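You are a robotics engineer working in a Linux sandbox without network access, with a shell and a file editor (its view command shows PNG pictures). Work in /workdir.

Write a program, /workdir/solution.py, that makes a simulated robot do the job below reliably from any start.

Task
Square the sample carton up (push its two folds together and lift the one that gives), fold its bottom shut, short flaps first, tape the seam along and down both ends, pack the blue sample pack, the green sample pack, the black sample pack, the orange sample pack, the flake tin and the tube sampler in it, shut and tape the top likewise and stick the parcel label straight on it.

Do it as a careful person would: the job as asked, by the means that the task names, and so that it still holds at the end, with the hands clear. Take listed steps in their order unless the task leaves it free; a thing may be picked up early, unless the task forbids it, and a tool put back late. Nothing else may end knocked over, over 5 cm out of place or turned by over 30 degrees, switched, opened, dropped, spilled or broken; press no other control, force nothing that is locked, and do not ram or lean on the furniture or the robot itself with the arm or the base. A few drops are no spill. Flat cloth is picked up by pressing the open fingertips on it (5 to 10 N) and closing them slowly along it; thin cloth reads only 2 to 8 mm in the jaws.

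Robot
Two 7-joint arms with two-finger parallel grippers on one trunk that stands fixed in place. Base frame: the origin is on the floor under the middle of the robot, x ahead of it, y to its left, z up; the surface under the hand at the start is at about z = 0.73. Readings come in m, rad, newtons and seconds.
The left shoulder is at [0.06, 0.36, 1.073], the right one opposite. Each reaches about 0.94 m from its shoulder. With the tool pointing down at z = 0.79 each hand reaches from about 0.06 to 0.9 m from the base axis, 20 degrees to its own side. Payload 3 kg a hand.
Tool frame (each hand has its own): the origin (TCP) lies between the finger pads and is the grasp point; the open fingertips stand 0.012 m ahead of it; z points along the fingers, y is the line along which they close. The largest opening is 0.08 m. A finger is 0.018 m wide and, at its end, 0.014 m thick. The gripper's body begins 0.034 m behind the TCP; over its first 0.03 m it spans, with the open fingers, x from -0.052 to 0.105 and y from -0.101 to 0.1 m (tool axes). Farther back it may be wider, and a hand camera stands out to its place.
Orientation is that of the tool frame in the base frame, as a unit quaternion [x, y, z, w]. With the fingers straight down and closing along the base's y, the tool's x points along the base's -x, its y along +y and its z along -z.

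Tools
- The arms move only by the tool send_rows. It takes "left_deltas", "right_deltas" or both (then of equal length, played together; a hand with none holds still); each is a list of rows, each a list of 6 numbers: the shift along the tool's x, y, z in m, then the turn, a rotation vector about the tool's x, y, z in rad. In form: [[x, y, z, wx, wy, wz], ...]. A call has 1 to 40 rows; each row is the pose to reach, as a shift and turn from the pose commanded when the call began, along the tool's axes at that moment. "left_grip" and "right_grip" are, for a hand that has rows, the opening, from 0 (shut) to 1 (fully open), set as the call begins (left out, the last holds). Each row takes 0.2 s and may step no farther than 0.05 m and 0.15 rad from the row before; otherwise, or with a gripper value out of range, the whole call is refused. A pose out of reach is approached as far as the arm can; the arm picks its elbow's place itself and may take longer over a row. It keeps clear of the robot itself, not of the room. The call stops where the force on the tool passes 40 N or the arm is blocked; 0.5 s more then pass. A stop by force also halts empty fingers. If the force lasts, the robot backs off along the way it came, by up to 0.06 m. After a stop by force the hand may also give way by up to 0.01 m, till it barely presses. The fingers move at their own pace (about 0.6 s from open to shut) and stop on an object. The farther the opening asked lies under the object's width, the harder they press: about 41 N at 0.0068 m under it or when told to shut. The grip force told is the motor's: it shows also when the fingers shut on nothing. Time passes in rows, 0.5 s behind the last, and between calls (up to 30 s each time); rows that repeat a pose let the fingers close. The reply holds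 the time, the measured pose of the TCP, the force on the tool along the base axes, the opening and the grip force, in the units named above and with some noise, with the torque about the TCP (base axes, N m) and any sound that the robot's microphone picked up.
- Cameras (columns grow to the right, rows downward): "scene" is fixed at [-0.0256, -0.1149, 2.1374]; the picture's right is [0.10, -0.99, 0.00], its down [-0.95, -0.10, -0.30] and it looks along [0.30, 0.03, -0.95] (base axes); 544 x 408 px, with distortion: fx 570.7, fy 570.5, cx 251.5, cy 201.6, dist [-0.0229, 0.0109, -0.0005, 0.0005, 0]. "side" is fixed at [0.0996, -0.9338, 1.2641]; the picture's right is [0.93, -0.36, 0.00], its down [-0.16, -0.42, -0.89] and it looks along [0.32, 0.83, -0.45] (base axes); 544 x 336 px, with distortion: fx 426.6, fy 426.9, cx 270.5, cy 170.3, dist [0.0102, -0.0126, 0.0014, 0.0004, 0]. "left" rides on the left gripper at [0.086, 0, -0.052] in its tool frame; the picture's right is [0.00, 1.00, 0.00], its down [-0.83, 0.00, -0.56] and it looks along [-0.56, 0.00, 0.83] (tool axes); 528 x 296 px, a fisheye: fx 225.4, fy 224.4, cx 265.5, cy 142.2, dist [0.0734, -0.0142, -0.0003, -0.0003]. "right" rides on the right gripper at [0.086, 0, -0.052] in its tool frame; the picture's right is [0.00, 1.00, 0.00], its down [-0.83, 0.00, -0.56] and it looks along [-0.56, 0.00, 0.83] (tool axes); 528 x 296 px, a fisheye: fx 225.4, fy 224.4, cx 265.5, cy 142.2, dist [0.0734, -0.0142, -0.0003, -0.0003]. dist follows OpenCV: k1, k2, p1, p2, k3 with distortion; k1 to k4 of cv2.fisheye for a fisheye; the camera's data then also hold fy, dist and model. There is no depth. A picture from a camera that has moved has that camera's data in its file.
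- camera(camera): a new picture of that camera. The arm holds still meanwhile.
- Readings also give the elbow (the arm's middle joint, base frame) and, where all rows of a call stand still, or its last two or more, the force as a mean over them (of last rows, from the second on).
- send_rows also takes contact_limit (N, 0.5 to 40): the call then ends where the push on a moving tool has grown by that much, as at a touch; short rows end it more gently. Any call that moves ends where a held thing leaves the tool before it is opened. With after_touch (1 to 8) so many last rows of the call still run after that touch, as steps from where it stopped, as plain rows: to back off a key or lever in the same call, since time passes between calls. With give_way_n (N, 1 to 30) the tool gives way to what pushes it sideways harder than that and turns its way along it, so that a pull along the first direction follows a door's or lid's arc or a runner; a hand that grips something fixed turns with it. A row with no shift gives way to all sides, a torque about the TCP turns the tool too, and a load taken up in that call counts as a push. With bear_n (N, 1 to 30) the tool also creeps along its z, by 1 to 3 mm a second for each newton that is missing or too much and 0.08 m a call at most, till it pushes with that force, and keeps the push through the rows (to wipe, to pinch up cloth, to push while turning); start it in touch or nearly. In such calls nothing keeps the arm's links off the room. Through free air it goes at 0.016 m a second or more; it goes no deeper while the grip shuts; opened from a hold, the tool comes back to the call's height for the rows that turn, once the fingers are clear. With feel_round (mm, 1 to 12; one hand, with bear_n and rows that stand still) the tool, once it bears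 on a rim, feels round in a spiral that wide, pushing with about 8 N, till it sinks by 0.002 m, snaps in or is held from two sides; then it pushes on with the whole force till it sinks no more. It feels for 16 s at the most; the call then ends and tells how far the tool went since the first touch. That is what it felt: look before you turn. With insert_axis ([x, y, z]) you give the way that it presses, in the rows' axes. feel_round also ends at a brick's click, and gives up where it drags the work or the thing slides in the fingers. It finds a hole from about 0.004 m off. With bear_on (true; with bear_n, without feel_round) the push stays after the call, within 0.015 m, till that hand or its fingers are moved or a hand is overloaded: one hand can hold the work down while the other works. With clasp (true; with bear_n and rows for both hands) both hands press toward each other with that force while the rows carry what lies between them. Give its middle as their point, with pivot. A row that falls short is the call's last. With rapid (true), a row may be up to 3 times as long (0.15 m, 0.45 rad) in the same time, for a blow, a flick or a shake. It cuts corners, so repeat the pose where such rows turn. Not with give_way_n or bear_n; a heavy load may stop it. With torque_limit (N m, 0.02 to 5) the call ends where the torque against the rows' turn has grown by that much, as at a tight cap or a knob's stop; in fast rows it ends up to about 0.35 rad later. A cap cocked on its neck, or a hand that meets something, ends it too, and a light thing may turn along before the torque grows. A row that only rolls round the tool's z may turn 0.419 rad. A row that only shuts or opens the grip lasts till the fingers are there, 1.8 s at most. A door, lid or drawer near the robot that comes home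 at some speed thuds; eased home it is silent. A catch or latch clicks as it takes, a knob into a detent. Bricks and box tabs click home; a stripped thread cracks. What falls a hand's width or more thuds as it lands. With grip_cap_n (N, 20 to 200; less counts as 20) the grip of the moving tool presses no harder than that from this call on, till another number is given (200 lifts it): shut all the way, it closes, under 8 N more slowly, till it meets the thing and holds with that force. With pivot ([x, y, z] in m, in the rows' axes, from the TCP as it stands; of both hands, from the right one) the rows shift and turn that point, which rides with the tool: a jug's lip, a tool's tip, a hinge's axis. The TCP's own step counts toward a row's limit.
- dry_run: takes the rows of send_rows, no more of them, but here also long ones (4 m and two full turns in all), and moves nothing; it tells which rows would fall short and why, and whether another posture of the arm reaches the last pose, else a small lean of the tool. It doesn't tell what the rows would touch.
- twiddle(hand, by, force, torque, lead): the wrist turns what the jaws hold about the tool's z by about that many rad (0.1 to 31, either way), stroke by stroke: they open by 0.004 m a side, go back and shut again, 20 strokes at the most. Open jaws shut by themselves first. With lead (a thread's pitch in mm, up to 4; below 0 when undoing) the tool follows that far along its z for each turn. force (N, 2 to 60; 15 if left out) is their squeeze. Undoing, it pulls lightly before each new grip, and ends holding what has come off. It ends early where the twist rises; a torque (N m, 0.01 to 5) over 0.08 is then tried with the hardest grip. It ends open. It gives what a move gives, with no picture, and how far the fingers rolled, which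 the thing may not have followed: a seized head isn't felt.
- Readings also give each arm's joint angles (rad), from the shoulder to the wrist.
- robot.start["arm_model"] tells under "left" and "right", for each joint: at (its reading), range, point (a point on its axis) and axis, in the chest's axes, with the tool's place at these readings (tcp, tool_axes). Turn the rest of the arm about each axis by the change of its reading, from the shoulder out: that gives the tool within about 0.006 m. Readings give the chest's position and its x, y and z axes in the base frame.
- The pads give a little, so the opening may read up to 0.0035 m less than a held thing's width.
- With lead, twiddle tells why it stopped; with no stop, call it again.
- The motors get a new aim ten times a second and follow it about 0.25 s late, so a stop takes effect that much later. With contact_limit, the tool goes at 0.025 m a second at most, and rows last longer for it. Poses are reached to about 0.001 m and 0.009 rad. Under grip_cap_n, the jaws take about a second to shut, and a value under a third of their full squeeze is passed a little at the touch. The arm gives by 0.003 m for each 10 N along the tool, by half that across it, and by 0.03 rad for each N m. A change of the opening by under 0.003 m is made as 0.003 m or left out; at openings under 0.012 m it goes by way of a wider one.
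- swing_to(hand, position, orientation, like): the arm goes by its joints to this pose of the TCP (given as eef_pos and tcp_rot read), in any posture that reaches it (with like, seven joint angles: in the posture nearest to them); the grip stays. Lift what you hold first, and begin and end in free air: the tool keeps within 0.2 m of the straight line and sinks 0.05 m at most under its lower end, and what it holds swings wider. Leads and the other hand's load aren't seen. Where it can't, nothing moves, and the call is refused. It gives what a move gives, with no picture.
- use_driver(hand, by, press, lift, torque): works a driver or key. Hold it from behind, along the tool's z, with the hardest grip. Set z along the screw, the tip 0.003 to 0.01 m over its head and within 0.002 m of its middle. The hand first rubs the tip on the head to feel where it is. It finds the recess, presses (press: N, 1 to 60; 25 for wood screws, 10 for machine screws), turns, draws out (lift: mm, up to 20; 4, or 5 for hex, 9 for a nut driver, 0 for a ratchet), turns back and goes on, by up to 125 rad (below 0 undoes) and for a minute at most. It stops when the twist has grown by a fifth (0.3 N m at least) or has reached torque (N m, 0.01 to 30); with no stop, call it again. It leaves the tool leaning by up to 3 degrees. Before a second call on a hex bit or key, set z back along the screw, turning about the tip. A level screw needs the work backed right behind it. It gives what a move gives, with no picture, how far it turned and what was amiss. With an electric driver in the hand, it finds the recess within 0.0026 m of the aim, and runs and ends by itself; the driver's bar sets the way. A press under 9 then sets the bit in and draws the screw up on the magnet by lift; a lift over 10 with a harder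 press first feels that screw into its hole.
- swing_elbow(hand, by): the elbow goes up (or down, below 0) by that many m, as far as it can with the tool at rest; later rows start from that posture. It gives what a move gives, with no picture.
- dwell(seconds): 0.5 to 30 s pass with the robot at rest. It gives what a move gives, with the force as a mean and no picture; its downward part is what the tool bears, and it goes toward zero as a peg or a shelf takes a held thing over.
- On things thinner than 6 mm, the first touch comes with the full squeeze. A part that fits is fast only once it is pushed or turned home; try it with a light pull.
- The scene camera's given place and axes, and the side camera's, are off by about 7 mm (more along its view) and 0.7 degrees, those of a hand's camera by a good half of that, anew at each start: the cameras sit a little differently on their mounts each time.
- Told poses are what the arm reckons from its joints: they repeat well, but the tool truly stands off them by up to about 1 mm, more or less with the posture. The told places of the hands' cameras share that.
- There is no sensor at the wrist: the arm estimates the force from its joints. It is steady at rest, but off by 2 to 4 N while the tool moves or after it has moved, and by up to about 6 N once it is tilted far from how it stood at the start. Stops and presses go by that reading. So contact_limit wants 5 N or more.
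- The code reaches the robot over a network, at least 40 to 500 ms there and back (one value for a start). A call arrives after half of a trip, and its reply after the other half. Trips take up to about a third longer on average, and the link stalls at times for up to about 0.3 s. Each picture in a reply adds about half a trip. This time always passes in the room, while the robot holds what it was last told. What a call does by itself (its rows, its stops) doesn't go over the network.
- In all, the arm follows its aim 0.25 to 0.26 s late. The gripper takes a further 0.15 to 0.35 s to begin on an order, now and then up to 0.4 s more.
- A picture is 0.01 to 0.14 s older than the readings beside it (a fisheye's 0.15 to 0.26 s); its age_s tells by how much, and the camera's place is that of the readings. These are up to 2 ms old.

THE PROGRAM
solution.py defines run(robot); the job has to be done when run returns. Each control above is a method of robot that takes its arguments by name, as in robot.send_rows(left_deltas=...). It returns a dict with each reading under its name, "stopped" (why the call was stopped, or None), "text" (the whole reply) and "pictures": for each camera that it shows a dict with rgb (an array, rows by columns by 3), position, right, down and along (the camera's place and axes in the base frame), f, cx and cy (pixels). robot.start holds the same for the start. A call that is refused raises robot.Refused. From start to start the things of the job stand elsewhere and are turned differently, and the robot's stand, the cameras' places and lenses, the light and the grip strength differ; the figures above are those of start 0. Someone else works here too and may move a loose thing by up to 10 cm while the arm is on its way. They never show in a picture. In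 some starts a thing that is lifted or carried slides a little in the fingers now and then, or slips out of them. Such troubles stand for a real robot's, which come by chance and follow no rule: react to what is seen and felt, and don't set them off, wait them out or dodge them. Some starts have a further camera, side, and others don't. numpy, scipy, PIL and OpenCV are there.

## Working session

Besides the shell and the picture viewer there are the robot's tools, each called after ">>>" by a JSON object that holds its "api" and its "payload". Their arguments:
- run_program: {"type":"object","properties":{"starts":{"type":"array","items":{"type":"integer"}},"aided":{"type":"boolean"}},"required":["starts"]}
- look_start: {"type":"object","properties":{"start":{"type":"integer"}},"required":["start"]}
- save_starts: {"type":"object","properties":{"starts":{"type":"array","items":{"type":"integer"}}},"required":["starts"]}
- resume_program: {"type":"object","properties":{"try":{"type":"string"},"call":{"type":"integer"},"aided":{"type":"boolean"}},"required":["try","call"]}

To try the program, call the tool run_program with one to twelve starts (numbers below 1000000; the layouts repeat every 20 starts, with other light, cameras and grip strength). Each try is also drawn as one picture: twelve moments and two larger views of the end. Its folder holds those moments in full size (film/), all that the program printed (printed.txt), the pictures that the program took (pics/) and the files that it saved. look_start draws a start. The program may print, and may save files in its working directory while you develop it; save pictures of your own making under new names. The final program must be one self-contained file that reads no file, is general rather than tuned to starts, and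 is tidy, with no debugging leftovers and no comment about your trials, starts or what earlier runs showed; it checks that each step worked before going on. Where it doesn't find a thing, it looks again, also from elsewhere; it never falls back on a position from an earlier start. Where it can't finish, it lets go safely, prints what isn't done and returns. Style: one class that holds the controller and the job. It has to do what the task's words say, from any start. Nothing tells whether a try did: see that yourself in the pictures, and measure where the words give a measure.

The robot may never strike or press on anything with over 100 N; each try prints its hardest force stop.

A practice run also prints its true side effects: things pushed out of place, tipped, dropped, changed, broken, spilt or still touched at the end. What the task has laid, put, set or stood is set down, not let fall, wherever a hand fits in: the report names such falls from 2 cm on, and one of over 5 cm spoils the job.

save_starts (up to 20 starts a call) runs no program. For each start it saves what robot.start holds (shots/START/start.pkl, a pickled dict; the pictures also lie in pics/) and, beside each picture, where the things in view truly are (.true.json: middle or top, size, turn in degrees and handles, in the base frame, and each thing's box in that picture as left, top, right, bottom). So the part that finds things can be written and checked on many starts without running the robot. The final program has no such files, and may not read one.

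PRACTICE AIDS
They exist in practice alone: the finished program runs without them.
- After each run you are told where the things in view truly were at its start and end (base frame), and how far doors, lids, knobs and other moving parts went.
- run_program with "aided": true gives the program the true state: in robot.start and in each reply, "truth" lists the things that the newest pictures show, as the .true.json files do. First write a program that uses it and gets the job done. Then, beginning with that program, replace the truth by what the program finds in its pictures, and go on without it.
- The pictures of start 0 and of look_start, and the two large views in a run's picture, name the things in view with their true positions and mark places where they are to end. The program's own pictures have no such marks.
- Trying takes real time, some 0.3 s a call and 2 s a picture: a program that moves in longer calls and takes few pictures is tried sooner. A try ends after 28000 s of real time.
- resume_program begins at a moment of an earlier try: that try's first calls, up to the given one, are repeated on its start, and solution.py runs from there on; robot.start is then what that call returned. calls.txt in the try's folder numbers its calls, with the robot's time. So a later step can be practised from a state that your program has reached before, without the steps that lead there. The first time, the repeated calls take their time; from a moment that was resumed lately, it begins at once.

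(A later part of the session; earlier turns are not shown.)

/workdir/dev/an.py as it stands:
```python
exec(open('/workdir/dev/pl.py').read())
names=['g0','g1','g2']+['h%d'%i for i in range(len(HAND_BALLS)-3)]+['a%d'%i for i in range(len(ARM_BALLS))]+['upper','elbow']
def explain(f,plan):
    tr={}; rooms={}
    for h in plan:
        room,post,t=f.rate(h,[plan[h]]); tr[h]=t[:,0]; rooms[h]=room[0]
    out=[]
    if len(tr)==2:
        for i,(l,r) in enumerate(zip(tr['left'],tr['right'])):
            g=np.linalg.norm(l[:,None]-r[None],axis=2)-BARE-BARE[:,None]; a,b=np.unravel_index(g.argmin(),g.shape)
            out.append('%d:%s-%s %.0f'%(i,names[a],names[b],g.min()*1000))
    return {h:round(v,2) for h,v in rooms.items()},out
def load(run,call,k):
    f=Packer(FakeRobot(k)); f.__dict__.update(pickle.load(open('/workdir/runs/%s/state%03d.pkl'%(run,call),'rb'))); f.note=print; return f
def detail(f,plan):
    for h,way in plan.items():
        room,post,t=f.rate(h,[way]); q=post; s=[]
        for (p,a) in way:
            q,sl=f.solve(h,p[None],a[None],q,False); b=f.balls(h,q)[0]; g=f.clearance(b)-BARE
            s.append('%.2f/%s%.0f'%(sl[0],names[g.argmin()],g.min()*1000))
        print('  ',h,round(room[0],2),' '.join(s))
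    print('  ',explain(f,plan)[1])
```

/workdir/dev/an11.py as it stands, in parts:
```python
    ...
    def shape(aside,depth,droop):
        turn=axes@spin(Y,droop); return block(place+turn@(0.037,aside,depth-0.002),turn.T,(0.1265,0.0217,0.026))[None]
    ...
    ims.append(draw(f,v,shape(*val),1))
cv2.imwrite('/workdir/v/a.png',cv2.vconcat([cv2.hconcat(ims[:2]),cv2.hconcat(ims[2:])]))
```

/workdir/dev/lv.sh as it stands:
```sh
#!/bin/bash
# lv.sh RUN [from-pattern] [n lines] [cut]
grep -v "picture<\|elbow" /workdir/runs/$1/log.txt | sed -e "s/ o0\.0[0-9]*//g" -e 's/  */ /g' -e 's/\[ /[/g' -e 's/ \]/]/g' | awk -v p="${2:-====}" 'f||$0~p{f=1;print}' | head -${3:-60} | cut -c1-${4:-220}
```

```bash
cd /workdir; ls runs/078_start13 | head -30 | tr '\n' ' '; sed -n 138,142p runs/078_start13/calls.txt | cut -c1-300; python3 - <<'EOF'
import pickle,glob
for s in (1,3,4,9,10,12,13,15,17,18):
    out=[]
    for f in sorted(glob.glob(f'/workdir/runs/078_start{s}/state*.pkl')):
        r=pickle.load(open(f,'rb'))['reading']; out.append((r['left_grip_force'],r['right_grip_force']))
    print(s,max(out,key=max))
EOF
grep -A1 "squeeze<close_on_gun<take_gun" runs/078_start{13,15,12,3,1}/log.txt | grep squeeze | cut -c1-150; grep "free_gun<take_gun<tape_seam" runs/078_start*/log.txt | cut -c1-150
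```

```text
calls.txt film film.png ik.pkl log.txt pics printed.txt shot002.pkl shot003.pkl shot005.pkl shot006.pkl shot008.pkl shot009.pkl shot011.pkl shot012.pkl shot019.pkl shot020.pkl shot022.pkl shot023.pkl shot034.pkl shot035.pkl shot037.pkl shot038.pkl shot045.pkl shot046.pkl shot048.pkl shot049.pkl shot063.pkl shot064.pkl shot067.pkl 138 290.8 s send_rows
139 293.1 s send_rows
140 294.9 s send_rows
141 297.7 s send_rows
142 300.3 s send_rows
1 (0.0, 30.5)
3 (0.1, 0.0)
4 (0.2, 0.2)
9 (0.1, 0.2)
10 (0.2, 0.1)
12 (0.1, 0.2)
13 (0.0, 22.3)
15 (0.1, 20.8)
17 (0.1, 0.0)
18 (0.1, 0.2)
runs/078_start13/log.txt:#139 293s squeeze<close_on_gun<take_gun  r p[ 0.4294 -0.2512  0.7576] F[-0.1 -1.3 -0.9] o0.0221 
runs/078_start13/log.txt:#189 394s squeeze<close_on_gun<take_gun  r p[ 0.4438 -0.2485  0.7577] F[-0.5 -0.7  0.7] o0.0221 
runs/078_start13/log.txt:#250 521s squeeze<close_on_gun<take_gun  r p[ 0.4564 -0.2461  0.7575] F[ 0.4 -1.1 -0.9] o0.0221 
runs/078_start15/log.txt:#113 262s squeeze<close_on_gun<take_gun  r p[ 0.4525 -0.2432  0.7569] F[-0.7  0.2  4.4] o0.0220 
runs/078_start15/log.txt:#164 373s squeeze<close_on_gun<take_gun  r p[ 0.4647 -0.2438  0.7567] F[-1.7  1.2  2.6] o0.0220 
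runs/078_start15/log.txt:#203 462s squeeze<close_on_gun<take_gun  r p[ 0.4752 -0.2437  0.757 ] F[-2.   0.9  4.2] o0.0220 
runs/078_start15/log.txt:#242 553s squeeze<close_on_gun<take_gun  r p[ 0.4844 -0.2429  0.7572] F[ 0.4 -0.2  1.8] o0.0220 
runs/078_start12/log.txt:#120 267s squeeze<close_on_gun<take_gun  r p[ 0.4217 -0.3026  0.7564] F[ 1.4 -1.4  0.1] o0.0220 
runs/078_start12/log.txt:#175 402s squeeze<close_on_gun<take_gun  r p[ 0.4232 -0.302   0.7576] F[ 2.9 -1.5  0.5] o0.0218 
runs/078_start12/log.txt:#233 542s squeeze<close_on_gun<take_gun  r p[ 0.4245 -0.2981  0.7566] F[ 1.4 -0.9 -0.3] o0.0220 
runs/078_start12/log.txt:#290 681s squeeze<close_on_gun<take_gun  r p[ 0.4246 -0.2951  0.7572] F[-0.4 -1.1  1. ] o0.0220 
runs/078_start3/log.txt:#116 257s squeeze<close_on_gun<take_gun  r p[ 0.4413 -0.301   0.7569] F[ 2.4 -0.6  2.8] o0.0220 
runs/078_start1/log.txt:#126 277s squeeze<close_on_gun<take_gun  r p[ 0.419  -0.3441  0.7565] F[-2.   0.2  4.2] o0.0219 
runs/078_start1/log.txt:#165 359s squeeze<close_on_gun<take_gun  r p[ 0.4254 -0.3461  0.7573] F[-1.8  1.5  1.5] o0.0219 
runs/078_start1/log.txt:#204 442s squeeze<close_on_gun<take_gun  r p[ 0.4285 -0.3472  0.7572] F[-0.9  1.   0.9] o0.0221 
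runs/078_start1/log.txt:#120 268s free_gun<take_gun<tape_seam  r p[ 0.4176 -0.344   0.7751] F[-3.  -0.4  4.2] o0.0219 
runs/078_start1/log.txt:#122 271s free_gun<take_gun<tape_seam  r p[ 0.4179 -0.3441  0.8251] F[ 0.1  1.1 -0.8] o0.0479 
runs/078_start10/log.txt:#119 271s free_gun<take_gun<tape_seam  r p[ 0.4235 -0.2691  0.7759] F[-0.6 -1.1 -0.1] o0.0220 
runs/078_start10/log.txt:#121 276s free_gun<take_gun<tape_seam  r p[ 0.4247 -0.2689  0.8255] F[ 0.2 -1.6 -1.7] o0.0479 
runs/078_start10/log.txt:#408 873s free_gun<take_gun<tape_seam  r p[ 0.4351 -0.4367  0.7756] F[-0.2  0.7  0.2] o0.0220 
runs/078_start10/log.txt:#410 877s free_gun<take_gun<tape_seam  r p[ 0.4354 -0.4375  0.8253] F[-0.5 -1.  -0.8] o0.0479 
runs/078_start12/log.txt:#114 256s free_gun<take_gun<tape_seam  r p[ 0.4205 -0.3066  0.7752] F[-1.3  0.1 -0.1] o0.0218 
runs/078_start12/log.txt:#116 260s free_gun<take_gun<tape_seam  r p[ 0.4208 -0.3065  0.8254] F[0.2 0.7 0.9] o0.0478 
runs/078_start13/log.txt:#133 283s free_gun<take_gun<tape_seam  r p[ 0.4326 -0.2517  0.7764] F[-1.5 -2.5 -1.9] o0.0218 
runs/078_start13/log.txt:#135 287s free_gun<take_gun<tape_seam  r p[ 0.4326 -0.252   0.8258] F[-1.  -0.2  0. ] o0.0479 
runs/078_start15/log.txt:#107 251s free_gun<take_gun<tape_seam  r p[ 0.453  -0.2437  0.7757] F[-0.6 -0.8  0.2] o0.0220 
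runs/078_start15/log.txt:#109 255s free_gun<take_gun<tape_seam  r p[ 0.4526 -0.2442  0.8247] F[ 0.3  3.2 -0.2] o0.0480 
runs/078_start17/log.txt:#180 378s free_gun<take_gun<tape_seam  r p[ 0.6505 -0.2939  0.7755] F[ 1.4 -1.9  0. ] o0.0220 
runs/078_start17/log.txt:#182 381s free_gun<take_gun<tape_seam  r p[ 0.6504 -0.2936  0.8257] F[ 0.5 -0.9 -0.3] o0.0479 
runs/078_start18/log.txt:#96 232s free_gun<take_gun<tape_seam  r p[ 0.5483 -0.2517  0.7758] F[ 0.1 -0.8  0.5] o0.0220 
runs/078_start18/log.txt:#98 235s free_gun<take_gun<tape_seam  r p[ 0.5478 -0.252   0.8248] F[-0.2  0.4  0.2] o0.0480 
runs/078_start3/log.txt:#110 247s free_gun<take_gun<tape_seam  r p[ 0.4405 -0.3017  0.7762] F[-0.3 -0.3  2.1] o0.0217 
runs/078_start3/log.txt:#112 250s free_gun<take_gun<tape_seam  r p[ 0.4407 -0.3021  0.8261] F[ 2.  -0.4 -0.3] o0.0479 
runs/078_start4/log.txt:#130 305s free_gun<take_gun<tape_seam  r p[ 0.3981 -0.3391  0.7761] F[-1.  -0.9  1.9] o0.0220 
runs/078_start4/log.txt:#132 308s free_gun<take_gun<tape_seam  r p[ 0.3981 -0.3393  0.8253] F[ 0.1 -0.2 -0.4] o0.0480 
runs/078_start9/log.txt:#108 228s free_gun<take_gun<tape_seam  r p[ 0.6251 -0.2826  0.7764] F[ 0.5 -1.8 -0.2] o0.0217 
runs/078_start9/log.txt:#110 231s free_gun<take_gun<tape_seam  r p[ 0.625  -0.2835  0.8255] F[ 1.1 -1.2 -0.5] o0.0477 
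```

View /workdir/runs/078_start13/film.png

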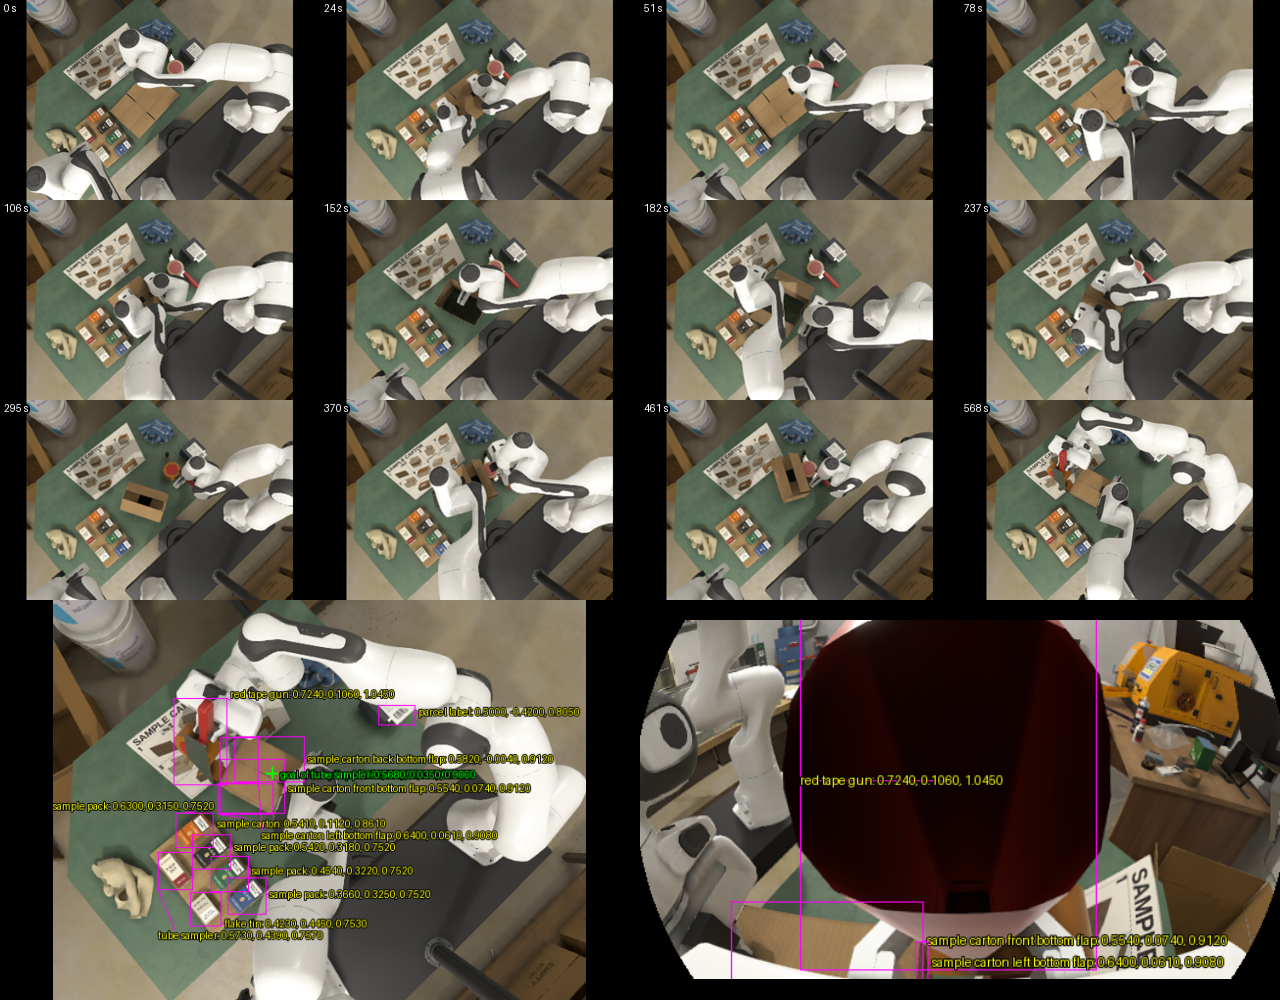

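```bash
cd /workdir; for s in 1 9; do echo "=== $s"; grep -v "picture<\|elbow" runs/078_start$s/log.txt | sed -e "s/ o0\.0[0-9]*//g" -e 's/  */ /g' -e 's/\[ /[/g' | grep -B3 -A9 "^seam.*-0\.[0-9]*$" | grep -v "feel_roller\|gun=" | cut -c1-150 | head -24; done; for s in 12 18 10; do echo "=== $s"; grep "^seam\|^tape\|heard\|NOT WORKED" runs/078_start$s/log.txt | sed 's/ l p.*r p/ r p/; s/  */ /g; s/ o0.0[0-9]*//' | head -19 | cut -c1-170; done
```

```text
=== 1
#142 308s bear<hold_shut<tape_seam l p[0.3657 -0.0511 0.9268] F[0.7 2.5 22.4] 
 T bB=90 fB=90 lB=90 rB=90 c=[0.35,0.057,0.861],-130.0,90 in=[0.412,0.004,0.906]
seam [0.4231 0.0089 47.6411 91.603 90. 90. 90. 90. 0.1815] -0.002 0.006 -0.495
seam [0.4218 0.0101 49.6874 91.603 90. 90. 90. 90. 0.1815]
 T in=[0.413,0.004,0.906]
roller 0.001
#147 318s roll<tape_seam l p[0.3658 -0.0512 0.9268] F[1.5 2. 22. ] r p[0.5358 0.1466 1.0441] F[-3.1 3.8 -2.9] 
#148 319s roll<tape_seam l p[0.3658 -0.0513 0.9268] F[1.7 2.2 22.1] r p[0.5202 0.1285 1.0456] F[-3. 4.3 -4.8] 
#149 322s roll<tape_seam l p[0.3658 -0.0513 0.9268] F[1.5 1.8 22.2] r p[0.5183 0.1264 1.0998] F[-4. 4.1 -5.8] 
--
#181 390s bear<hold_shut<tape_seam l p[0.3569 -0.0629 0.927 ] F[0. 3.1 21.9] 
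 T bB=90 fB=90 lB=90 rB=90 c=[0.345,0.047,0.861],-133.0,90 in=[0.404,-0.01,0.906]
seam [0.4125 -0.0029 46.6373 91.7309 90. 90. 90. 90. 0.1815] -0.001 -0.002 -0.52
seam [0.4137 -0.0041 46.5009 91.7309 90. 90. 90. 90. 0.1815]
 T c=[0.345,0.046,0.861],-133.0,90
roller -0.001
#186 399s roll<tape_seam l p[0.357 -0.0631 0.927 ] F[0.7 1.9 21.3] r p[0.5347 0.1262 1.0423] F[-3.4 3.6 -3.4] 
#187 401s roll<tape_seam l p[0.357 -0.0631 0.927 ] F[0.8 2.4 21.6] r p[0.5184 0.109 1.0434] F[-2.8 4.4 -5.2] 
#188 404s roll<tape_seam l p[0.3569 -0.0631 0.927 ] F[0.1 2.7 21.8] r p[0.5166 0.1069 1.0982] F[-3.9 4.4 -5.7] 
--
#220 475s bear<hold_shut<tape_seam l p[0.3493 -0.0677 0.9266] F[0.6 1.8 23.1] 
 T bB=90 fB=90 lB=90 rB=90 c=[0.341,0.042,0.861],-135.0,90 in=[0.399,-0.016,0.906]
seam [0.4078 -0.009 45.072 91.6827 90. 90. 90. 90. 0.1815] -0.001 -0.002 -0.458
seam [0.409 -0.0103 44.9355 91.6827 90. 90. 90. 90. 0.1815]
=== 9
#131 271s bear<hold_shut<tape_seam l p[0.527 -0.0198 0.9275] F[-1.5 0.6 22.2] 
 T bB=90 fB=90 lB=90 rB=90 c=[0.587,0.075,0.861],-170.0,90 in=[0.601,-0.006,0.906]
seam [0.6042 -0.005 9.8212 90.362 90. 90. 90. 90. 0.1815] 0.001 0.002 -0.495
seam [0.604 -0.0036 10.0941 90.362 90. 90. 90. 90. 0.1815]
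roller -0.002
#136 280s roll<tape_seam l p[0.5271 -0.0198 0.9275] F[-0.8 -0.3 21.9] r p[0.7792 0.0288 1.043 ] F[-1.1 -1.3 0.2] 
#137 282s roll<tape_seam l p[0.5271 -0.0198 0.9275] F[-1.5 -0.1 22.5] r p[0.7571 0.0242 1.0443] F[2.4 0.4 -0.3] 
#138 284s roll<tape_seam l p[0.527 -0.0198 0.9275] F[-1.9 0.5 22.5] r p[0.7536 0.0242 1.0987] F[2.6 0.6 -2.1] 
TROUBLE taping the bottom the tape did not take at the far end
--
#171 354s bear<hold_shut<tape_seam l p[0.5266 -0.0232 0.9274] F[-1. 1. 21.2] 
 T bB=90 fB=90 c=[0.585,0.072,0.861],-170.0,90 in=[0.6,-0.008,0.906]
seam [0.6027 -0.0063 10.286 89.9701 90. 90. 90. 90. 0.1815] 0.001 -0.001 -0.489
seam [0.6027 -0.0063 9.7403 89.9701 90. 90. 90. 90. 0.1815]
 T in=[0.6,-0.009,0.906]
 T c=[0.586,0.072,0.861],-170.0,90
roller -0.003
#176 364s roll<tape_seam l p[0.5269 -0.0239 0.9276] F[-0.9 0.1 22.6] r p[0.7786 0.0254 1.0412] F[-1.3 -2. -0.2] 
#177 365s roll<tape_seam l p[0.5269 -0.0239 0.9276] F[-0.6 0.5 22.1] r p[0.7561 0.0209 1.0418] F[4. 0.7 -0.2] 
=== 12
seam [ 0.4762 -0.0153 27.0577 91.2011 90. 90. 90. 90. 0.1815] -0.002 0.007 -0.242
seam [ 0.4752 -0.0133 29.6497 91.2011 90. 90. 90. 90. 0.1815]
#143 314s roll<tape_seam r p[0.6068 0.0627 1.0989] F[ 2.8 1.6 -3.2] heard: rip
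#144 317s roll<tape_seam r p[0.5792 0.0477 1.1177] F[2.6 0.5 2.8] heard: rip, rip
#145 320s roll<tape_seam r p[0.5148 0.0106 1.1172] F[ 1.1 -1.3 6.9] heard: rip, rip
#148 334s roll<tape_seam r p[ 0.3102 -0.1079 1.0769] F[ 0.4 -1. 7.6] heard: rip, rip, rip, rip, rip
#149 336s roll<tape_seam r p[ 0.2893 -0.1192 1.0734] F[1. 1.8 6.2] heard: rip
#154 349s roll<tape_seam r p[ 0.2571 -0.138 1.0658] F[-0.4 1.2 -0.8] heard: rip
#158 357s roll<tape_seam r p[ 0.2746 -0.127 1.0155] F[-2.4 -2. -2.4] heard: snap
NOT WORKED taping the bottom
seam [ 0.4766 -0.0154 27.5035 91.1037 90. 90. 90. 90. 0.1815] 0.0 0.007 -0.017
seam [ 0.4766 -0.0154 27.5035 91.1037 90. 90. 90. 90. 0.1815]
#200 451s roll<tape_seam r p[0.6106 0.0561 1.099 ] F[ 2.9 2. -3. ] heard: rip, rip
#202 458s roll<tape_seam r p[0.5163 0.0074 1.1169] F[ 2. -0.1 7. ] heard: rip, rip, rip
#205 473s roll<tape_seam r p[ 0.3074 -0.1021 1.0773] F[ 1.4 -0.2 4.1] heard: rip, rip, rip, rip, rip
#206 474s roll<tape_seam r p[ 0.2858 -0.1131 1.0731] F[ 0.7 -0.5 3.8] heard: rip
#211 488s roll<tape_seam r p[ 0.2531 -0.1304 1.0653] F[ 1.2 -0.7 -0.5] heard: rip
#215 497s roll<tape_seam r p[ 0.271 -0.1208 1.015 ] F[-2.9 -1.2 -2.1] heard: snap
NOT WORKED taping the bottom
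=== 18
seam [ 0.5981 0.0463 10.9857 90.2732 90. 90. 90. 90. 0.1815] 0.005 -0.001 -0.371
seam [ 0.5978 0.0478 9.3487 90.2732 90. 90. 90. 90. 0.1815]
#126 293s roll<tape_seam r p[0.7489 0.0738 1.1009] F[ 7.2 -1.5 -2.7] heard: rip, rip
#127 297s roll<tape_seam r p[0.7174 0.0698 1.1196] F[ 3.2 -2.9 0.4] heard: rip
#128 301s roll<tape_seam r p[0.6429 0.0577 1.1195] F[ 3.6 -1.4 6.3] heard: rip
#131 314s roll<tape_seam r p[0.4153 0.0212 1.0807] F[ 3.5 -2.8 7. ] heard: rip, rip, rip, rip, rip, rip
#132 316s roll<tape_seam r p[0.3855 0.0163 1.0758] F[ 4.1 -3.4 6.1] heard: rip
#137 329s roll<tape_seam r p[0.348 0.0105 1.0679] F[ 2.2 -3.5 5. ] heard: rip
#139 334s roll<tape_seam r p[0.3378 0.0085 1.045 ] F[-5.7 -3.3 -1.1] heard: rip
#141 338s roll<tape_seam r p[0.368 0.0134 1.0164] F[-3.9 -4.8 -0.1] heard: snap
NOT WORKED taping the bottom
seam [ 0.6006 0.0439 6.9324 90.8043 90. 90. 90. 90. 0.1815] -0.0 -0.01 -0.009
seam [ 0.6006 0.0439 6.9324 90.8043 90. 90. 90. 90. 0.1815]
#182 432s roll<tape_seam r p[0.7519 0.0625 1.1009] F[ 7.3 -2.2 -2.7] heard: rip, rip
#183 436s roll<tape_seam r p[0.7191 0.0598 1.12 ] F[ 6.2 -2.7 1.8] heard: rip
#184 440s roll<tape_seam r p[0.6454 0.051 1.1195] F[ 3.9 -3.3 5.1] heard: rip
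#185 443s stand_back<tape_seam l p[0.5219 0.2323 1.0667] F[-0.7 1.5 -1.6] heard: rip
#187 454s roll<tape_seam r p[0.4161 0.0237 1.0809] F[ 3.1 -1.9 8.2] heard: rip, rip, rip, rip, rip
#188 456s roll<tape_seam r p[0.3873 0.0196 1.0758] F[ 3.7 -3. 7.5] heard: rip
=== 10
seam [ 0.4694 0.0236 28.1563 90.8267 90. 90. 90. 90. 0.1815] -0.001 0.006 -0.36
seam [ 0.4683 0.0256 30.2025 90.8267 90. 90. 90. 90. 0.1815]
#148 330s roll<tape_seam r p[0.5995 0.1034 1.1003] F[ 4.6 -0.4 -3.9] heard: rip, rip
#149 334s roll<tape_seam r p[0.5721 0.0876 1.1189] F[ 1.9 -3.6 0. ] heard: rip
#150 337s roll<tape_seam r p[0.5064 0.0505 1.1185] F[-1. -4.5 3.3] heard: rip, rip
#154 352s roll<tape_seam r p[ 0.3082 -0.0659 1.0814] F[-0.5 -5. 4.7] heard: rip, rip, rip, rip, rip
#155 354s roll<tape_seam r p[ 0.2824 -0.081 1.0758] F[-1.8 -4.5 3.9] heard: rip
#160 367s roll<tape_seam r p[ 0.2499 -0.0998 1.068 ] F[ 0.9 -5.6 -4.1] heard: rip
#162 372s roll<tape_seam r p[ 0.2411 -0.1051 1.0469] F[-3.9 -5.5 -4.3] heard: rip
#163 374s roll<tape_seam r p[ 0.2503 -0.0988 1.0044] F[-5.4 -8.1 -2.8] heard: rip
#164 375s roll<tape_seam r p[ 0.2671 -0.0896 1.0177] F[-3.2 -7.8 -3.2] heard: snap
#170 389s put_gun_back<tape_seam r p[ 0.4231 -0.2702 0.9421] F[ 1.4 -0.2 0.2] heard: thud / stopped in row 7 (right hand): the held thing left the tool; the commanded pos
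tape [0.23 0.19 0.18 0.2 0.26 0.29 0.34 0.37 0.36 0.38 0.39 0.42 0.43 0.44 0.46 0.47 0.48 0.48 0.49 0.48 0.49]
tape [ 0.01 -0.04 0.02 0.01 -0. -0.03 -0.02 -0.03 -0.04 -0.02 -0.01 -0.02 -0.02 -0.03 -0.03 0.01 0.02 0.02 0.04 0.01 0.04]
NOT WORKED taping the top
seam [ 0.4975 0.0388 21.4092 87.6117 90. 90. 90. 90. 0.104 ] -0.001 -0.008 -0.304
seam [ 0.4993 0.0342 19.4994 87.6117 90. 90. 90. 90. 0.104 ]
#452 964s roll<tape_seam r p[0.6427 0.0863 1.022 ] F[ 3.7 -3. -4.9] heard: rip, snap, rip, rip
#458 986s roll<tape_seam r p[ 0.325 -0.0253 1.0015] F[-0.2 -4.4 3.8] heard: snap
```

```bash
cd /workdir; cat dev/shot.py | head -30; grep -n "picture<" runs/078_start12/log.txt | sed -n '/#16[0-9]\|#17[0-2]/p' | cut -c1-100; grep "picture<" runs/078_start18/log.txt | sed -n '/#14[5-9]\|#15[0-9]/p' | cut -c1-100; ls runs/078_start12/pics | head -5
```

```text
exec(open('/workdir/dev/an.py').read())
def shot(f,run,n):
    s=pickle.load(open('/workdir/runs/%s/shot%03d.pkl'%(run,n),'rb')); f.mount=s['mount']; f.table_hue=dict(s['hue'])
    for h in HANDS: f.reading[h+'_opening']=s['opening'][h]
    return f.read_picture(s['name'],s['pic']),{t['name']:t for t in s['truth'] or []}
def draw(f,view,blocks=None,sc=2,col=(0,255,255),im=None):
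    if im is None: im=cv2.resize(view['rgb'][...,::-1],None,fx=sc,fy=sc,interpolation=cv2.INTER_CUBIC)
    if blocks is not None:
      for u,v in f.outline_points(view,blocks,None,0.003)[2]:
        u,v=int(round((u+.5)*sc-.5)),int(round((v+.5)*sc-.5))
        if 0<=u<im.shape[1] and 0<=v<im.shape[0]: im[v,u]=col
    return im
316:#169 389s picture<look<see_carton left 
317:#170 389s picture<look<see_carton right 
#153 368s picture<look<see_carton left 
#154 368s picture<look<see_carton right 
#157 375s picture<see_gun<take_gun right 
000_left.json
000_left.png
000_right.json
000_right.png
000_scene.json
```

```bash
cd /workdir; cat > dev/pv.py <<'EOF'
# pv.py out scale RUN:n[:x0,y0,x1,y1] ...
import sys,pickle,cv2,numpy as np
ims=[]; sc=float(sys.argv[2])
for a in sys.argv[3:]:
    p=a.split(':'); s=pickle.load(open('/workdir/runs/%s/shot%03d.pkl'%(p[0],int(p[1])),'rb')); im=s['pic']['rgb'][...,::-1]
    if len(p)>2: x0,y0,x1,y1=map(int,p[2].split(',')); im=im[y0:y1,x0:x1]
    im=cv2.resize(im,None,fx=sc,fy=sc,interpolation=cv2.INTER_CUBIC); cv2.putText(im,p[0][4:]+':'+p[1],(4,14),0,0.5,(0,255,255),1); ims.append(im)
w=max(i.shape[1] for i in ims); h=max(i.shape[0] for i in ims); n=max(1,min(len(ims),1600//w))
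ims=[np.pad(i,((0,h-i.shape[0]),(0,w-i.shape[1]),(0,0))) for i in ims]; ims+=[ims[0]*0]*(-len(ims)%n)
cv2.imwrite('/workdir/v/'+sys.argv[1]+'.png',np.vstack([np.hstack(ims[i:i+n]) for i in range(0,len(ims),n)]))
EOF
python3 dev/pv.py a 2.2 078_start12:169:140,30,380,220 078_start12:170:140,30,380,220 078_start18:153:140,30,380,220 078_start18:154:140,30,380,220 078_start10:177:140,30,380,220 078_start3:163:140,30,380,220 2>&1 | tail -1; grep "picture<" runs/078_start10/log.txt | sed -n '/#17[0-9]/p' | cut -c1-100; grep "picture<" runs/078_start3/log.txt | sed -n '/#16[0-9]/p' | cut -c1-100
```

```text
FileNotFoundError: [Errno 2] No such file or directory: '/workdir/runs/078_start3/shot163.pkl'
#176 399s picture<look<see_carton left 
#177 399s picture<look<see_carton right 
#179 406s picture<confirm_carton<work left 
#166 379s picture<look<see_carton left 
#167 379s picture<look<see_carton right 
#169 394s picture<confirm_carton<work left 
```

```bash
cd /workdir; python3 dev/pv.py a 2.2 078_start12:169:140,30,380,220 078_start12:170:140,30,380,220 078_start18:153:140,30,380,220 078_start18:154:140,30,380,220 078_start10:177:140,30,380,220 078_start3:167:140,30,380,220
```

```text
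(no output)
```

View /workdir/v/a.png

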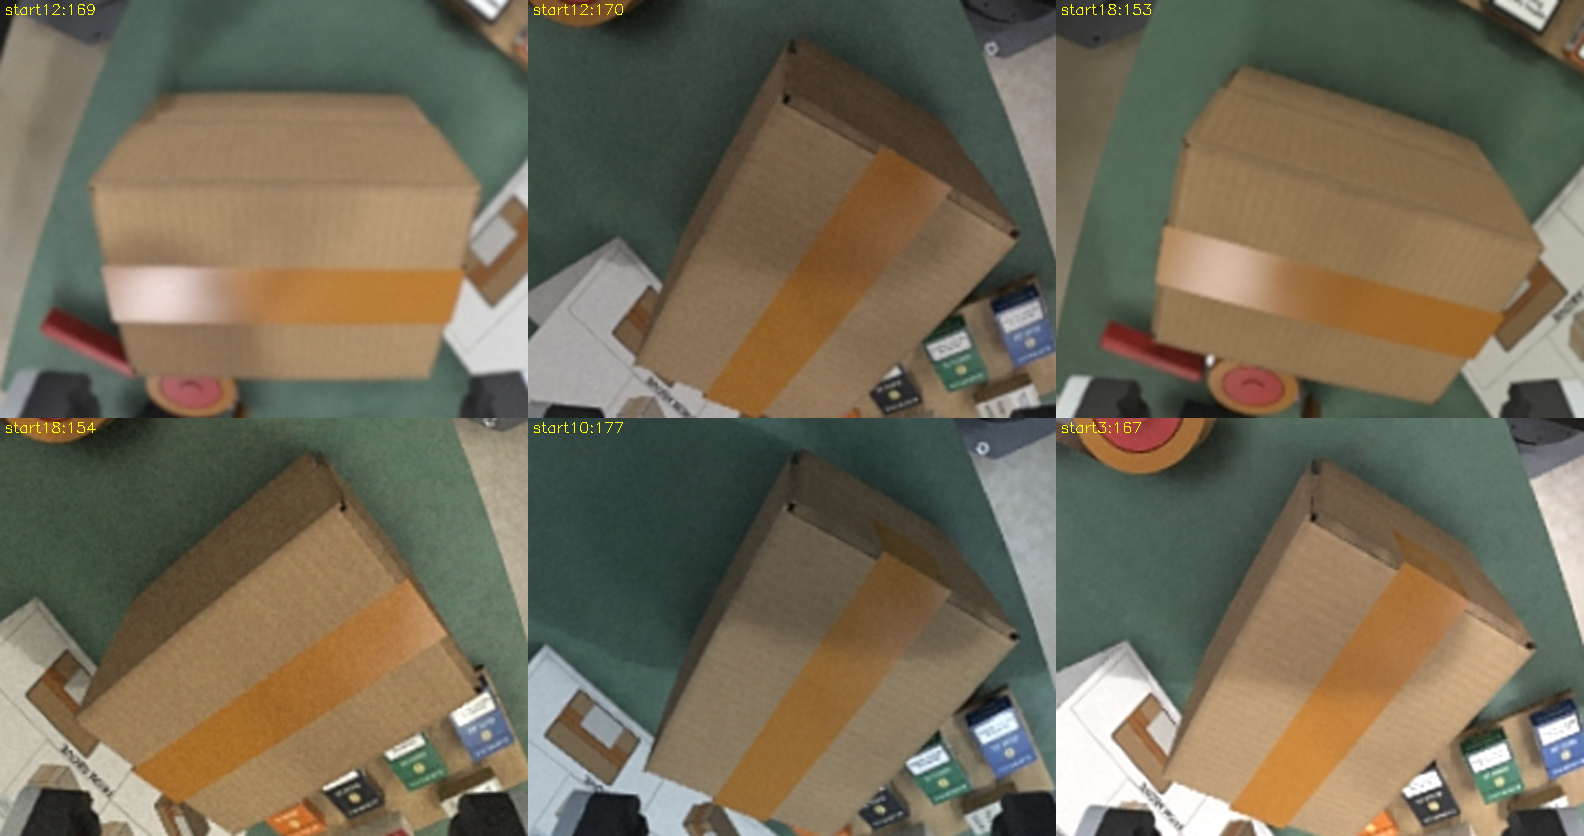

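```bash
cd /workdir; f(){ grep "^#\($2\) " runs/078_start$1/log.txt | sed 's/ l p.*r p/ r p/; s/  */ /g; s/ o0.0[0-9]*//' | cut -c1-130; grep "c=\|in=" runs/078_start$1/log.txt | sed -n "$3" | cut -c1-150; }; f 12 "14[0-3]\|15[3-9]" 1000p; grep -A1 "^#15[2-9] " runs/078_start12/log.txt | grep " T " ; f 18 "12[3-6]\|13[6-9]\|14[0-2]" 1000p;  grep -A1 "^#\(13[5-9]\|14[0-2]\) " runs/078_start18/log.txt | grep " T "; dev/lv.sh 078_start18 "==== 7" 16 250
```

```text
#140 307s roll<feel_roller<tape_seam r p[0.6279 0.0746 1.132 ] F[ 0.9 -1.2 -1.2] 
#141 309s roll<tape_seam r p[0.6292 0.0756 1.0437] F[ 0.9 -2.6 -0.2] 
#142 311s roll<tape_seam r p[0.6095 0.064 1.0447] F[ 4.5 1.3 -3.2] 
#143 314s roll<tape_seam r p[0.6068 0.0627 1.0989] F[ 2.8 1.6 -3.2] heard: rip
#153 346s bear<hold_shut<tape_seam l p[0.5212 0.0553 0.9283] F[-5. -1.8 20.4] 
#154 349s roll<tape_seam r p[ 0.2571 -0.138 1.0658] F[-0.4 1.2 -0.8] heard: rip
#155 352s roll<tape_seam r p[ 0.2391 -0.1475 1.0418] F[ 0.2 -0.3 -0.6] 
#156 354s roll<tape_seam r p[ 0.2478 -0.1427 1.0446] F[-4.2 -2.7 -2.1] 
#157 356s roll<tape_seam r p[ 0.2585 -0.1366 1.0025] F[-2.3 -1.1 -0.9] 
#158 357s roll<tape_seam r p[ 0.2746 -0.127 1.0155] F[-2.4 -2. -2.4] heard: snap
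#159 359s roll<tape_seam r p[ 0.2468 -0.1439 1.0247] F[ 1.2 1.2 -1.4] 
      T c=[0.437,0.058,0.861],-151.0,90 in=[0.478,-0.013,0.906]
      T c=[0.437,0.059,0.861],-151.0,90
      T in=[0.478,-0.012,0.906]
      T c=[0.438,0.059,0.861],-150.0,90 in=[0.478,-0.013,0.906]
      T c=[0.438,0.058,0.861],-150.0,90
#123 287s roll<feel_roller<tape_seam r p[0.7725 0.0786 1.1348] F[ 2.4 -2.8 -1.7] 
#124 289s roll<tape_seam r p[0.7744 0.078 1.0452] F[ 1.3 -4.2 -0.3] 
#125 291s roll<tape_seam r p[0.752 0.0737 1.047 ] F[ 5.4 -1.4 -1.7] 
#126 293s roll<tape_seam r p[0.7489 0.0738 1.1009] F[ 7.2 -1.5 -2.7] heard: rip, rip
#136 326s bear<hold_shut<tape_seam l p[0.6612 0.0991 0.9274] F[-5.6 -0.9 22.7] 
#137 329s roll<tape_seam r p[0.348 0.0105 1.0679] F[ 2.2 -3.5 5. ] heard: rip
#138 332s roll<tape_seam r p[0.3284 0.0075 1.0418] F[ 2.9 -1.9 -1. ] 
#139 334s roll<tape_seam r p[0.3378 0.0085 1.045 ] F[-5.7 -3.3 -1.1] heard: rip
#140 336s roll<tape_seam r p[0.3493 0.0106 1.0034] F[-5.3 -4.4 -0.5] 
#141 338s roll<tape_seam r p[0.368 0.0134 1.0164] F[-3.9 -4.8 -0.1] heard: snap
#142 340s roll<tape_seam r p[0.3376 0.0081 1.0257] F[ 2. -2.1 -1.7] 
      T in=[0.596,0.045,0.906]
      T c=[0.583,0.125,0.861],-171.0,90
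      T c=[0.584,0.125,0.862],-170.0,90 in=[0.598,0.045,0.906]
      T c=[0.584,0.125,0.861],-170.0,90 in=[0.598,0.044,0.906]
      T c=[0.584,0.125,0.861],-169.0,90 in=[0.599,0.044,0.906]
==== 7 turning the carton over
places 408 [0.5177 -0.005 -10.] 0.477
rank ((slice(4, 8, 2), 0, [(0.1033, 0.11, 10), (0.1033, -0.02, 10), (0.0903, -0.02, 10)], [(0.1033, -0.02, 10), (0.1033, 0.11, 10)]), 0) [1. 0.6492 -2. -2.0925]
#211 526s glide<approach<begin l p[0.5759 0.1493 1.0335] F[-1.8 -0.9 1.3] r p[0.616 -0.0578 1.0332] F[-0.3 -1.8 0.1] 
carton [0.5968 0.0454 10.8967 89.3483 93.7998 90. 95.4959 90. 0.1815] 0.689
carton [0.597 0.0456 10.7519 89.066 93.9647 90. 95.515 90. 0.1815] 0.698
#214 530s work<slide_for<turn_over l p[0.577 0.1489 0.9035] F[-0.8 -0.1 1.9] r p[0.616 -0.0583 0.9038] F[0.3 -1.5 0.2] 
#215 531s work<slide_for<turn_over l p[0.5801 0.1383 0.9035] F[-3.6 6.4 0.7] r p[0.6153 -0.048 0.903] F[2.3 -8.6 -0.1] 
 T in=[0.598,0.045,0.906]
#216 532s work<slide_for<turn_over r p[0.6152 -0.0479 0.9028] F[1.7 -8.6 -0.2] 
#217 536s work<slide_for<turn_over l p[0.5349 0.0884 0.9035] F[2.5 6.6 1.6] r p[0.5013 -0.0972 0.9033] F[-0.8 -7.1 0.3] 
 T c=[0.632,0.059,0.861],171.0,90 in=[0.619,-0.021,0.906]
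#218 538s work<slide_for<turn_over l p[0.5361 0.0989 1.0334] F[-1. -0.4 -0.8] r p[0.4994 -0.1078 1.0338] F[-0.3 -0.1 -0.1] 
rank (120,) [1. 1. 1. -1.4969]
#219 540s glide<approach<begin l p[0.4551 0.1046 1.1103] F[-0.5 0.8 0.2] r p[0.4541 -0.1137 1.1109] F[-0.5 -1. -1.2] 
carton [0.5529 -0.01 -9.0665 94.9924 92.9083 91.5547 95.4002 90. 0.1815] 0.265 [0.6164 -0.0202 -9.4013 89.589 93.5839 90. 95.5115 90. 0.1815] 0.751
```

```bash
cd /workdir; dev/lv.sh 078_start3 "==== 7" 26 250; dev/lv.sh 078_start4 "TROUBLE turning" 26 200
```

```text
==== 7 turning the carton over
places 454 [0.4238 -0.0547 70.] 0.549
rank ((slice(4, 8, 2), 0, [(0.1033, 0.11, 10), (0.1033, -0.02, 10), (0.0903, -0.02, 10)], [(0.1033, -0.02, 10), (0.1033, 0.11, 10)]), 0) [0.8823 0.4165 -1.0509 -2.1223]
#168 394s glide<approach<begin l p[0.4467 0.0651 1.0332] F[-0.9 0.2 -1.2] r p[0.5527 -0.1171 1.0336] F[0.1 0. 1.3] 
carton [0.4997 -0.026 29.7822 88.9873 94.9208 90. 89.681 90. 0.1815] 0.711
#171 397s work<slide_for<turn_over l p[0.4484 0.0652 0.9033] F[-0.9 1.2 -0.1] r p[0.5521 -0.1177 0.9036] F[-0.5 0.4 -0.8] 
#172 398s work<slide_for<turn_over l p[0.4542 0.0552 0.9033] F[-3.7 4.9 -1.2] r p[0.5473 -0.1086 0.9028] F[1.9 -3.4 -0.1] 
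 T c=[0.461,0.045,0.861],-150.0,90 in=[0.502,-0.026,0.906]
#173 399s work<slide_for<turn_over 
#174 404s work<slide_for<turn_over l p[0.3364 -0.0224 0.9027] F[-4.6 3.5 0.] r p[0.5129 -0.0871 0.9035] F[5.5 -2. 0.2] 
 T c=[0.383,0.063,0.861],-111.0,90 in=[0.459,0.033,0.906]
#175 406s work<slide_for<turn_over l p[0.3254 -0.0188 1.034] F[-2. 0.7 -1.2] r p[0.5226 -0.0913 1.0329] F[0.9 1.3 0.2] 
rank (120,) [1. 1. 1. -1.4969]
#176 410s glide<approach<begin l p[0.362 0.0561 1.1107] F[-1.6 -0.1 -1.] r p[0.3608 -0.1642 1.1099] F[1. -0.5 -1.] 
carton [0.4266 -0.0396 68.8142 94.7151 94.1738 91.243 88.3545 90.0653 0.1815] 0.286 [0.4557 0.0333 68.8695 89.925 94.2473 90. 88.3524 90. 0.1815] 0.747
carton [0.4853 -0.0023 36.2654 90.7398 94.5632 90. 81.0734 90. 0.1815] 0.234 [0.4559 0.0349 68.4187 88.1674 94.3117 90. 90.1066 90. 0.1815] 0.73
places 454 [0.4238 -0.0547 70.] 0.549
rank ((slice(4, 8, 2), 0, [(0.1033, 0.11, 10), (0.1033, -0.02, 10), (0.0903, -0.02, 10)], [(0.1033, -0.02, 10), (0.1033, 0.11, 10)]), 0) [0.8495 0.4315 -1.0363 -1.9845]
#180 429s glide<approach<begin l p[0.3574 0.0715 1.0348] F[-1.5 0.2 -1.] r p[0.5533 -0.0042 1.0337] F[0.3 2.3 -0.7] 
carton [0.4558 0.0336 68.8561 87.8838 94.7727 90. 89.3354 90. 0.1815] 0.483
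carton [0.4558 0.0349 68.2932 87.788 94.6922 90. 90.9789 90. 0.1815] 0.595 [0.4558 0.0349 68.2932 87.788 94.6922 90. 90.9789 90. 0.1815] 0.595
#183 432s work<slide_for<turn_over l p[0.3577 0.0715 0.9026] F[-1.1 0.3 -0.6] r p[0.5541 -0.0039 0.9033] F[0.7 0.6 -1.] 
#184 433s work<slide_for<turn_over l p[0.3687 0.0672 0.9019] F[-5.8 1.3 -0.9] r p[0.5445 -0.0006 0.904] F[4.7 -1.1 -0.4] 
 T c=[0.381,0.063,0.861],-111.0,90 in=[0.457,0.034,0.906]
#185 434s work<slide_for<turn_over 
 T c=[0.381,0.064,0.861],-111.0,90
TROUBLE turning the carton over stopped in row 5 (right hand): the arm was blocked; the commanded pose is now the measured one
#218 530s back_off<back_off l p[0.2747 0.0215 0.9617] F[-1.7 -1.9 -1.4] r p[0.5514 -0.0489 0.9619] F[-0.3 2.1 -3.1] 
#219 533s glide<rise<park l p[0.2813 -0.0307 1.078] F[-1.8 -1.5 -1.] 
#220 538s swing<park<back_off l p[0.4199 0.6005 1.1394] F[-0.3 -2.3 0.3] 
#221 540s swing<park<back_off l p[0.4192 0.4994 1.1005] F[-1. -0.5 -0.8] 
#222 541s glide<rise<park r p[0.5506 -0.0494 1.0817] F[0.4 1.9 -2.8] 
#223 546s glide<park<back_off r p[0.42 -0.5005 1.0983] F[1.4 0.5 2.] 
rank (120,) [1. 1. 1. -1.4969]
#224 549s glide<approach<begin l p[0.3457 0.1114 1.1118] F[-0.8 -0.6 -0.3] r p[0.3466 -0.1077 1.1093] F[0.8 -1.5 0.3] 
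carton [0.4118 0.0034 69.3448 89.5977 87.2003 90. 85.3081 90. 0.1815] 0.885
NOT WORKED turning the carton over
places 412 [0.3817 -0.0819 70.] 0.38
rank ((slice(4, 8, 2), 0, [(0.1033, 0.11, 10), (0.1033, -0.02, 10), (0.0903, -0.02, 10)], [(0.1033, -0.02, 10), (0.1033, 0.11, 10)]), 0) [0.815 0. -0.3584 -3.1475]
#228 568s glide<approach<begin l p[0.3135 0.0405 1.0333] F[-1.6 -1.5 -0.2] r p[0.5096 -0.0342 1.0322] F[0.1 -0.6 -0.1] 
carton [0.4107 0.0025 69.4008 89.1386 82.9784 90. 86.8529 90. 0.1815] 0.56
carton [0.4092 0.0009 69.6084 89.492 85.1229 90. 85.2062 90. 0.1815] 0.742
#232 572s work<slide_for<turn_over l p[0.3126 0.0401 0.9038] F[-1.3 -0.2 -0.4] r p[0.5105 -0.0334 0.9044] F[0.2 -0.2 0.7] 
#233 573s work<slide_for<turn_over l p[0.3239 0.0365 0.9024] F[-7.3 1.7 -0.8] r p[0.501 -0.0299 0.9047] F[7.6 -2.5 0.2] 
 T c=[0.335,0.03,0.861],-111.0,90 in=[0.411,0.001,0.906]
#234 574s work<slide_for<turn_over 
#235 577s work<slide_for<turn_over l p[0.2934 -0.0496 0.9028] F[-6.9 1.4 -0.1] r p[0.4715 -0.1134 0.9038] F[7.1 -1.5 0.2] 
 T c=[0.335,0.029,0.861],-110.0,90 in=[0.412,0.001,0.906]
#236 579s work<slide_for<turn_over l p[0.2823 -0.0454 1.033] F[-0.3 -1.4 0.2] r p[0.4815 -0.1179 1.0329] F[1.2 -0.2 0.2] 
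rank (120,) [1. 1. 1. -1.4969]
#237 582s glide<approach<begin l p[0.3181 0.0279 1.1114] F[0.3 -0.6 0.1] r p[0.3188 -0.1923 1.1103] F[1.2 -0.3 -0.6] 
carton [0.3825 -0.079 69.9559 91.1992 87.6016 87.0442 83.3805 90. 0.1815] 0.333 [0.4117 0.002 70.0148 90.7641 87.3476 90. 86.5893 90. 0.1815] 0.842
```

```bash
cd /workdir; grep -n "def slide" -A26 dev/src_076/p4*.py | cut -d- -f2- | cut -c1-200 | head -90; grep -n "def turn_over" -A30 dev/src_076/p4b_tape.py | cut -c1-200
```

```text
147:    def turn_over(self):
148-        """Slide the carton round till its long walls face the hands, clasp it between them and roll it over."""
149-        place = self.choose_place(turning_stages, (0, -10, 10))
150-        if not self.is_at(place, 0.03):
151-            self.work_astride(SHORT, TOP_HOLD, 0.5, TOP_HOLD[:1], goal=place)
152-        rim, _, across = self.carton_axes()
153-        plan = turn_over_plan(rim - Z * HIGH_RIM, across * np.sign(across[1]))
154-        self.approach({hand: [shifted(way[0], Z * 0.15), *way] for hand, way in plan.items()}, 0.056)
155-        self.move(portion(plan, 0, 2), step=0.02)
156-        self.move(portion(plan, 2, 3), step=0.004, rest=10, bear_n=10, clasp=True)
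157-        self.move(portion(plan, 3, 4), step=0.006, bear_n=10, clasp=True)
158-        self.move(portion(plan, 4, 10), step=0.015, turn=0.08, bear_n=10, clasp=True)
159-        self.move(portion(plan, 10, -2), step=0.015, turn=0.08, bear_n=10, clasp=True)
160-        self.move(portion(plan, -2, -1), step=0.005, rest=1, bear_n=10, clasp=True)
161-        self.move(portion(plan, -1), step=0.01)
162-        self.move({hand: [shifted(way[-1], Z * 0.2)] for hand, way in plan.items()})
163-        self.see_carton()
164-        if not self.sees_tape():
165-            self.carton[4:] = 0, 0, 0, 0, LOW_RIM
166-            self.untaped = set(LEGS)
167-
```

```bash
cd /workdir; for s in 3 18; do grep -v "picture<\|elbow" runs/078_start$s/log.txt | sed -e "s/ o0\.0[0-9]*//g" -e 's/  */ /g' -e 's/\[ /[/g' | grep -m1 -B11 "TROUBLE turning" | cut -c1-200; done
```

```text
carton [0.4251 -0.0408 69.9823 95.1601 94.2473 91.7561 89.7869 90.0838 0.1815] 0.298 [0.4533 0.0345 70.2065 89.8875 94.295 90. 89.1627 90. 0.1815] 0.752
carton [0.4533 0.0345 70.1726 89.7514 94.2977 90. 89.2477 90. 0.1815] 0.748
#191 448s glide<park<approach r p[0.42 -0.5004 1.1004] F[-0.3 -1.1 0.6] 
#192 454s swing<approach<turn_over l p[0.3996 0.081 1.1397] F[-0.7 -0.6 -0.8] 
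#193 455s swing<approach<turn_over l p[0.3251 0.0808 0.9536] F[-2.3 -1.7 -1.6] 
#194 459s swing<approach<turn_over r p[0.5071 -0.0125 1.1404] F[3. 2.5 -1.8] 
#195 461s swing<approach<turn_over r p[0.5815 -0.011 0.9532] F[1. 0.3 0. ] 
#196 462s approach<turn_over l p[0.3252 0.0808 0.9538] F[-2.1 -0.6 -0.6] r p[0.5813 -0.0115 0.9528] F[1.8 0.1 -0.6] 
carton [0.4532 0.0343 70.1937 93.415 132.2926 90. 89.1627 90. 0.1815] 0.368
carton [0.4463 0.0313 69.7043 93.2648 106.0736 90. 89.1627 90. 0.1815] 0.528 [0.4463 0.0313 69.4661 93.2175 108.05 90. 89.1627 90. 0.1815] 0.5
#199 465s turn_over l p[0.3338 0.0797 0.9042] F[-0.7 -0.2 -1.3] r p[0.578 -0.0111 0.903 ] F[3.2 0.3 -3.3] the right wrist leant on something, up to 12 N / stopped in row 5 (right hand): the arm was bl
TROUBLE turning the carton over stopped in row 5 (right hand): the arm was blocked; the commanded pose is now the measured one
 T c=[0.633,0.058,0.861],170.0,90 in=[0.619,-0.023,0.906]
#230 570s work<slide_for<turn_over l p[0.535 0.0996 1.0339] F[-0.7 1.7 -1.6] r p[0.4992 -0.1087 1.0332] F[1.6 -1.4 -0.6] 
 T in=[0.618,-0.023,0.906]
rank (120,) [1. 1. 1. -1.4969]
#231 572s glide<approach<begin l p[0.4538 0.1049 1.1111] F[-0.2 1. 0.1] r p[0.4536 -0.1147 1.11 ] F[0.5 -1. -0.3] 
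carton [0.5332 -0.0082 -9.3472 93.9979 95.9137 89.2525 97.4669 90. 0.1815] 0.221 [0.6161 -0.0218 -10.0957 89.3259 95.8371 90. 96.686 90. 0.1815] 0.749
carton [0.6161 -0.0218 -10.0977 89.3261 95.8211 90. 96.6386 90. 0.1815] 0.756
#234 579s glide<approach<turn_over l p[0.6392 0.113 0.9525] F[-2.2 -1.2 3.6] r p[0.592 -0.1566 0.9537] F[1.8 -3.6 2.8] 
carton [0.6162 -0.0216 -10.0951 89.5016 144.5577 90. 135.514 90. 0.1815] 0.642
carton [0.6151 -0.0166 -9.7653 91.3212 121.4268 90. 96.686 90. 0.1815] 0.591 [0.6151 -0.0167 -9.5385 91.3841 121.8126 90. 96.686 90. 0.1815] 0.576
#237 582s turn_over l p[0.6379 0.0999 0.8628] F[-0.7 -0.7 2.5] r p[0.5967 -0.1423 0.8728] F[1.7 -2.9 1.1] stopped in row 7 (right hand): the force on the tool passed its limit at 56 N (the readings ar
TROUBLE turning the carton over stopped in row 7 (right hand): the force on the tool passed its limit at 56 N (the readings are from after the stop); the commanded pose is now the measured one
```

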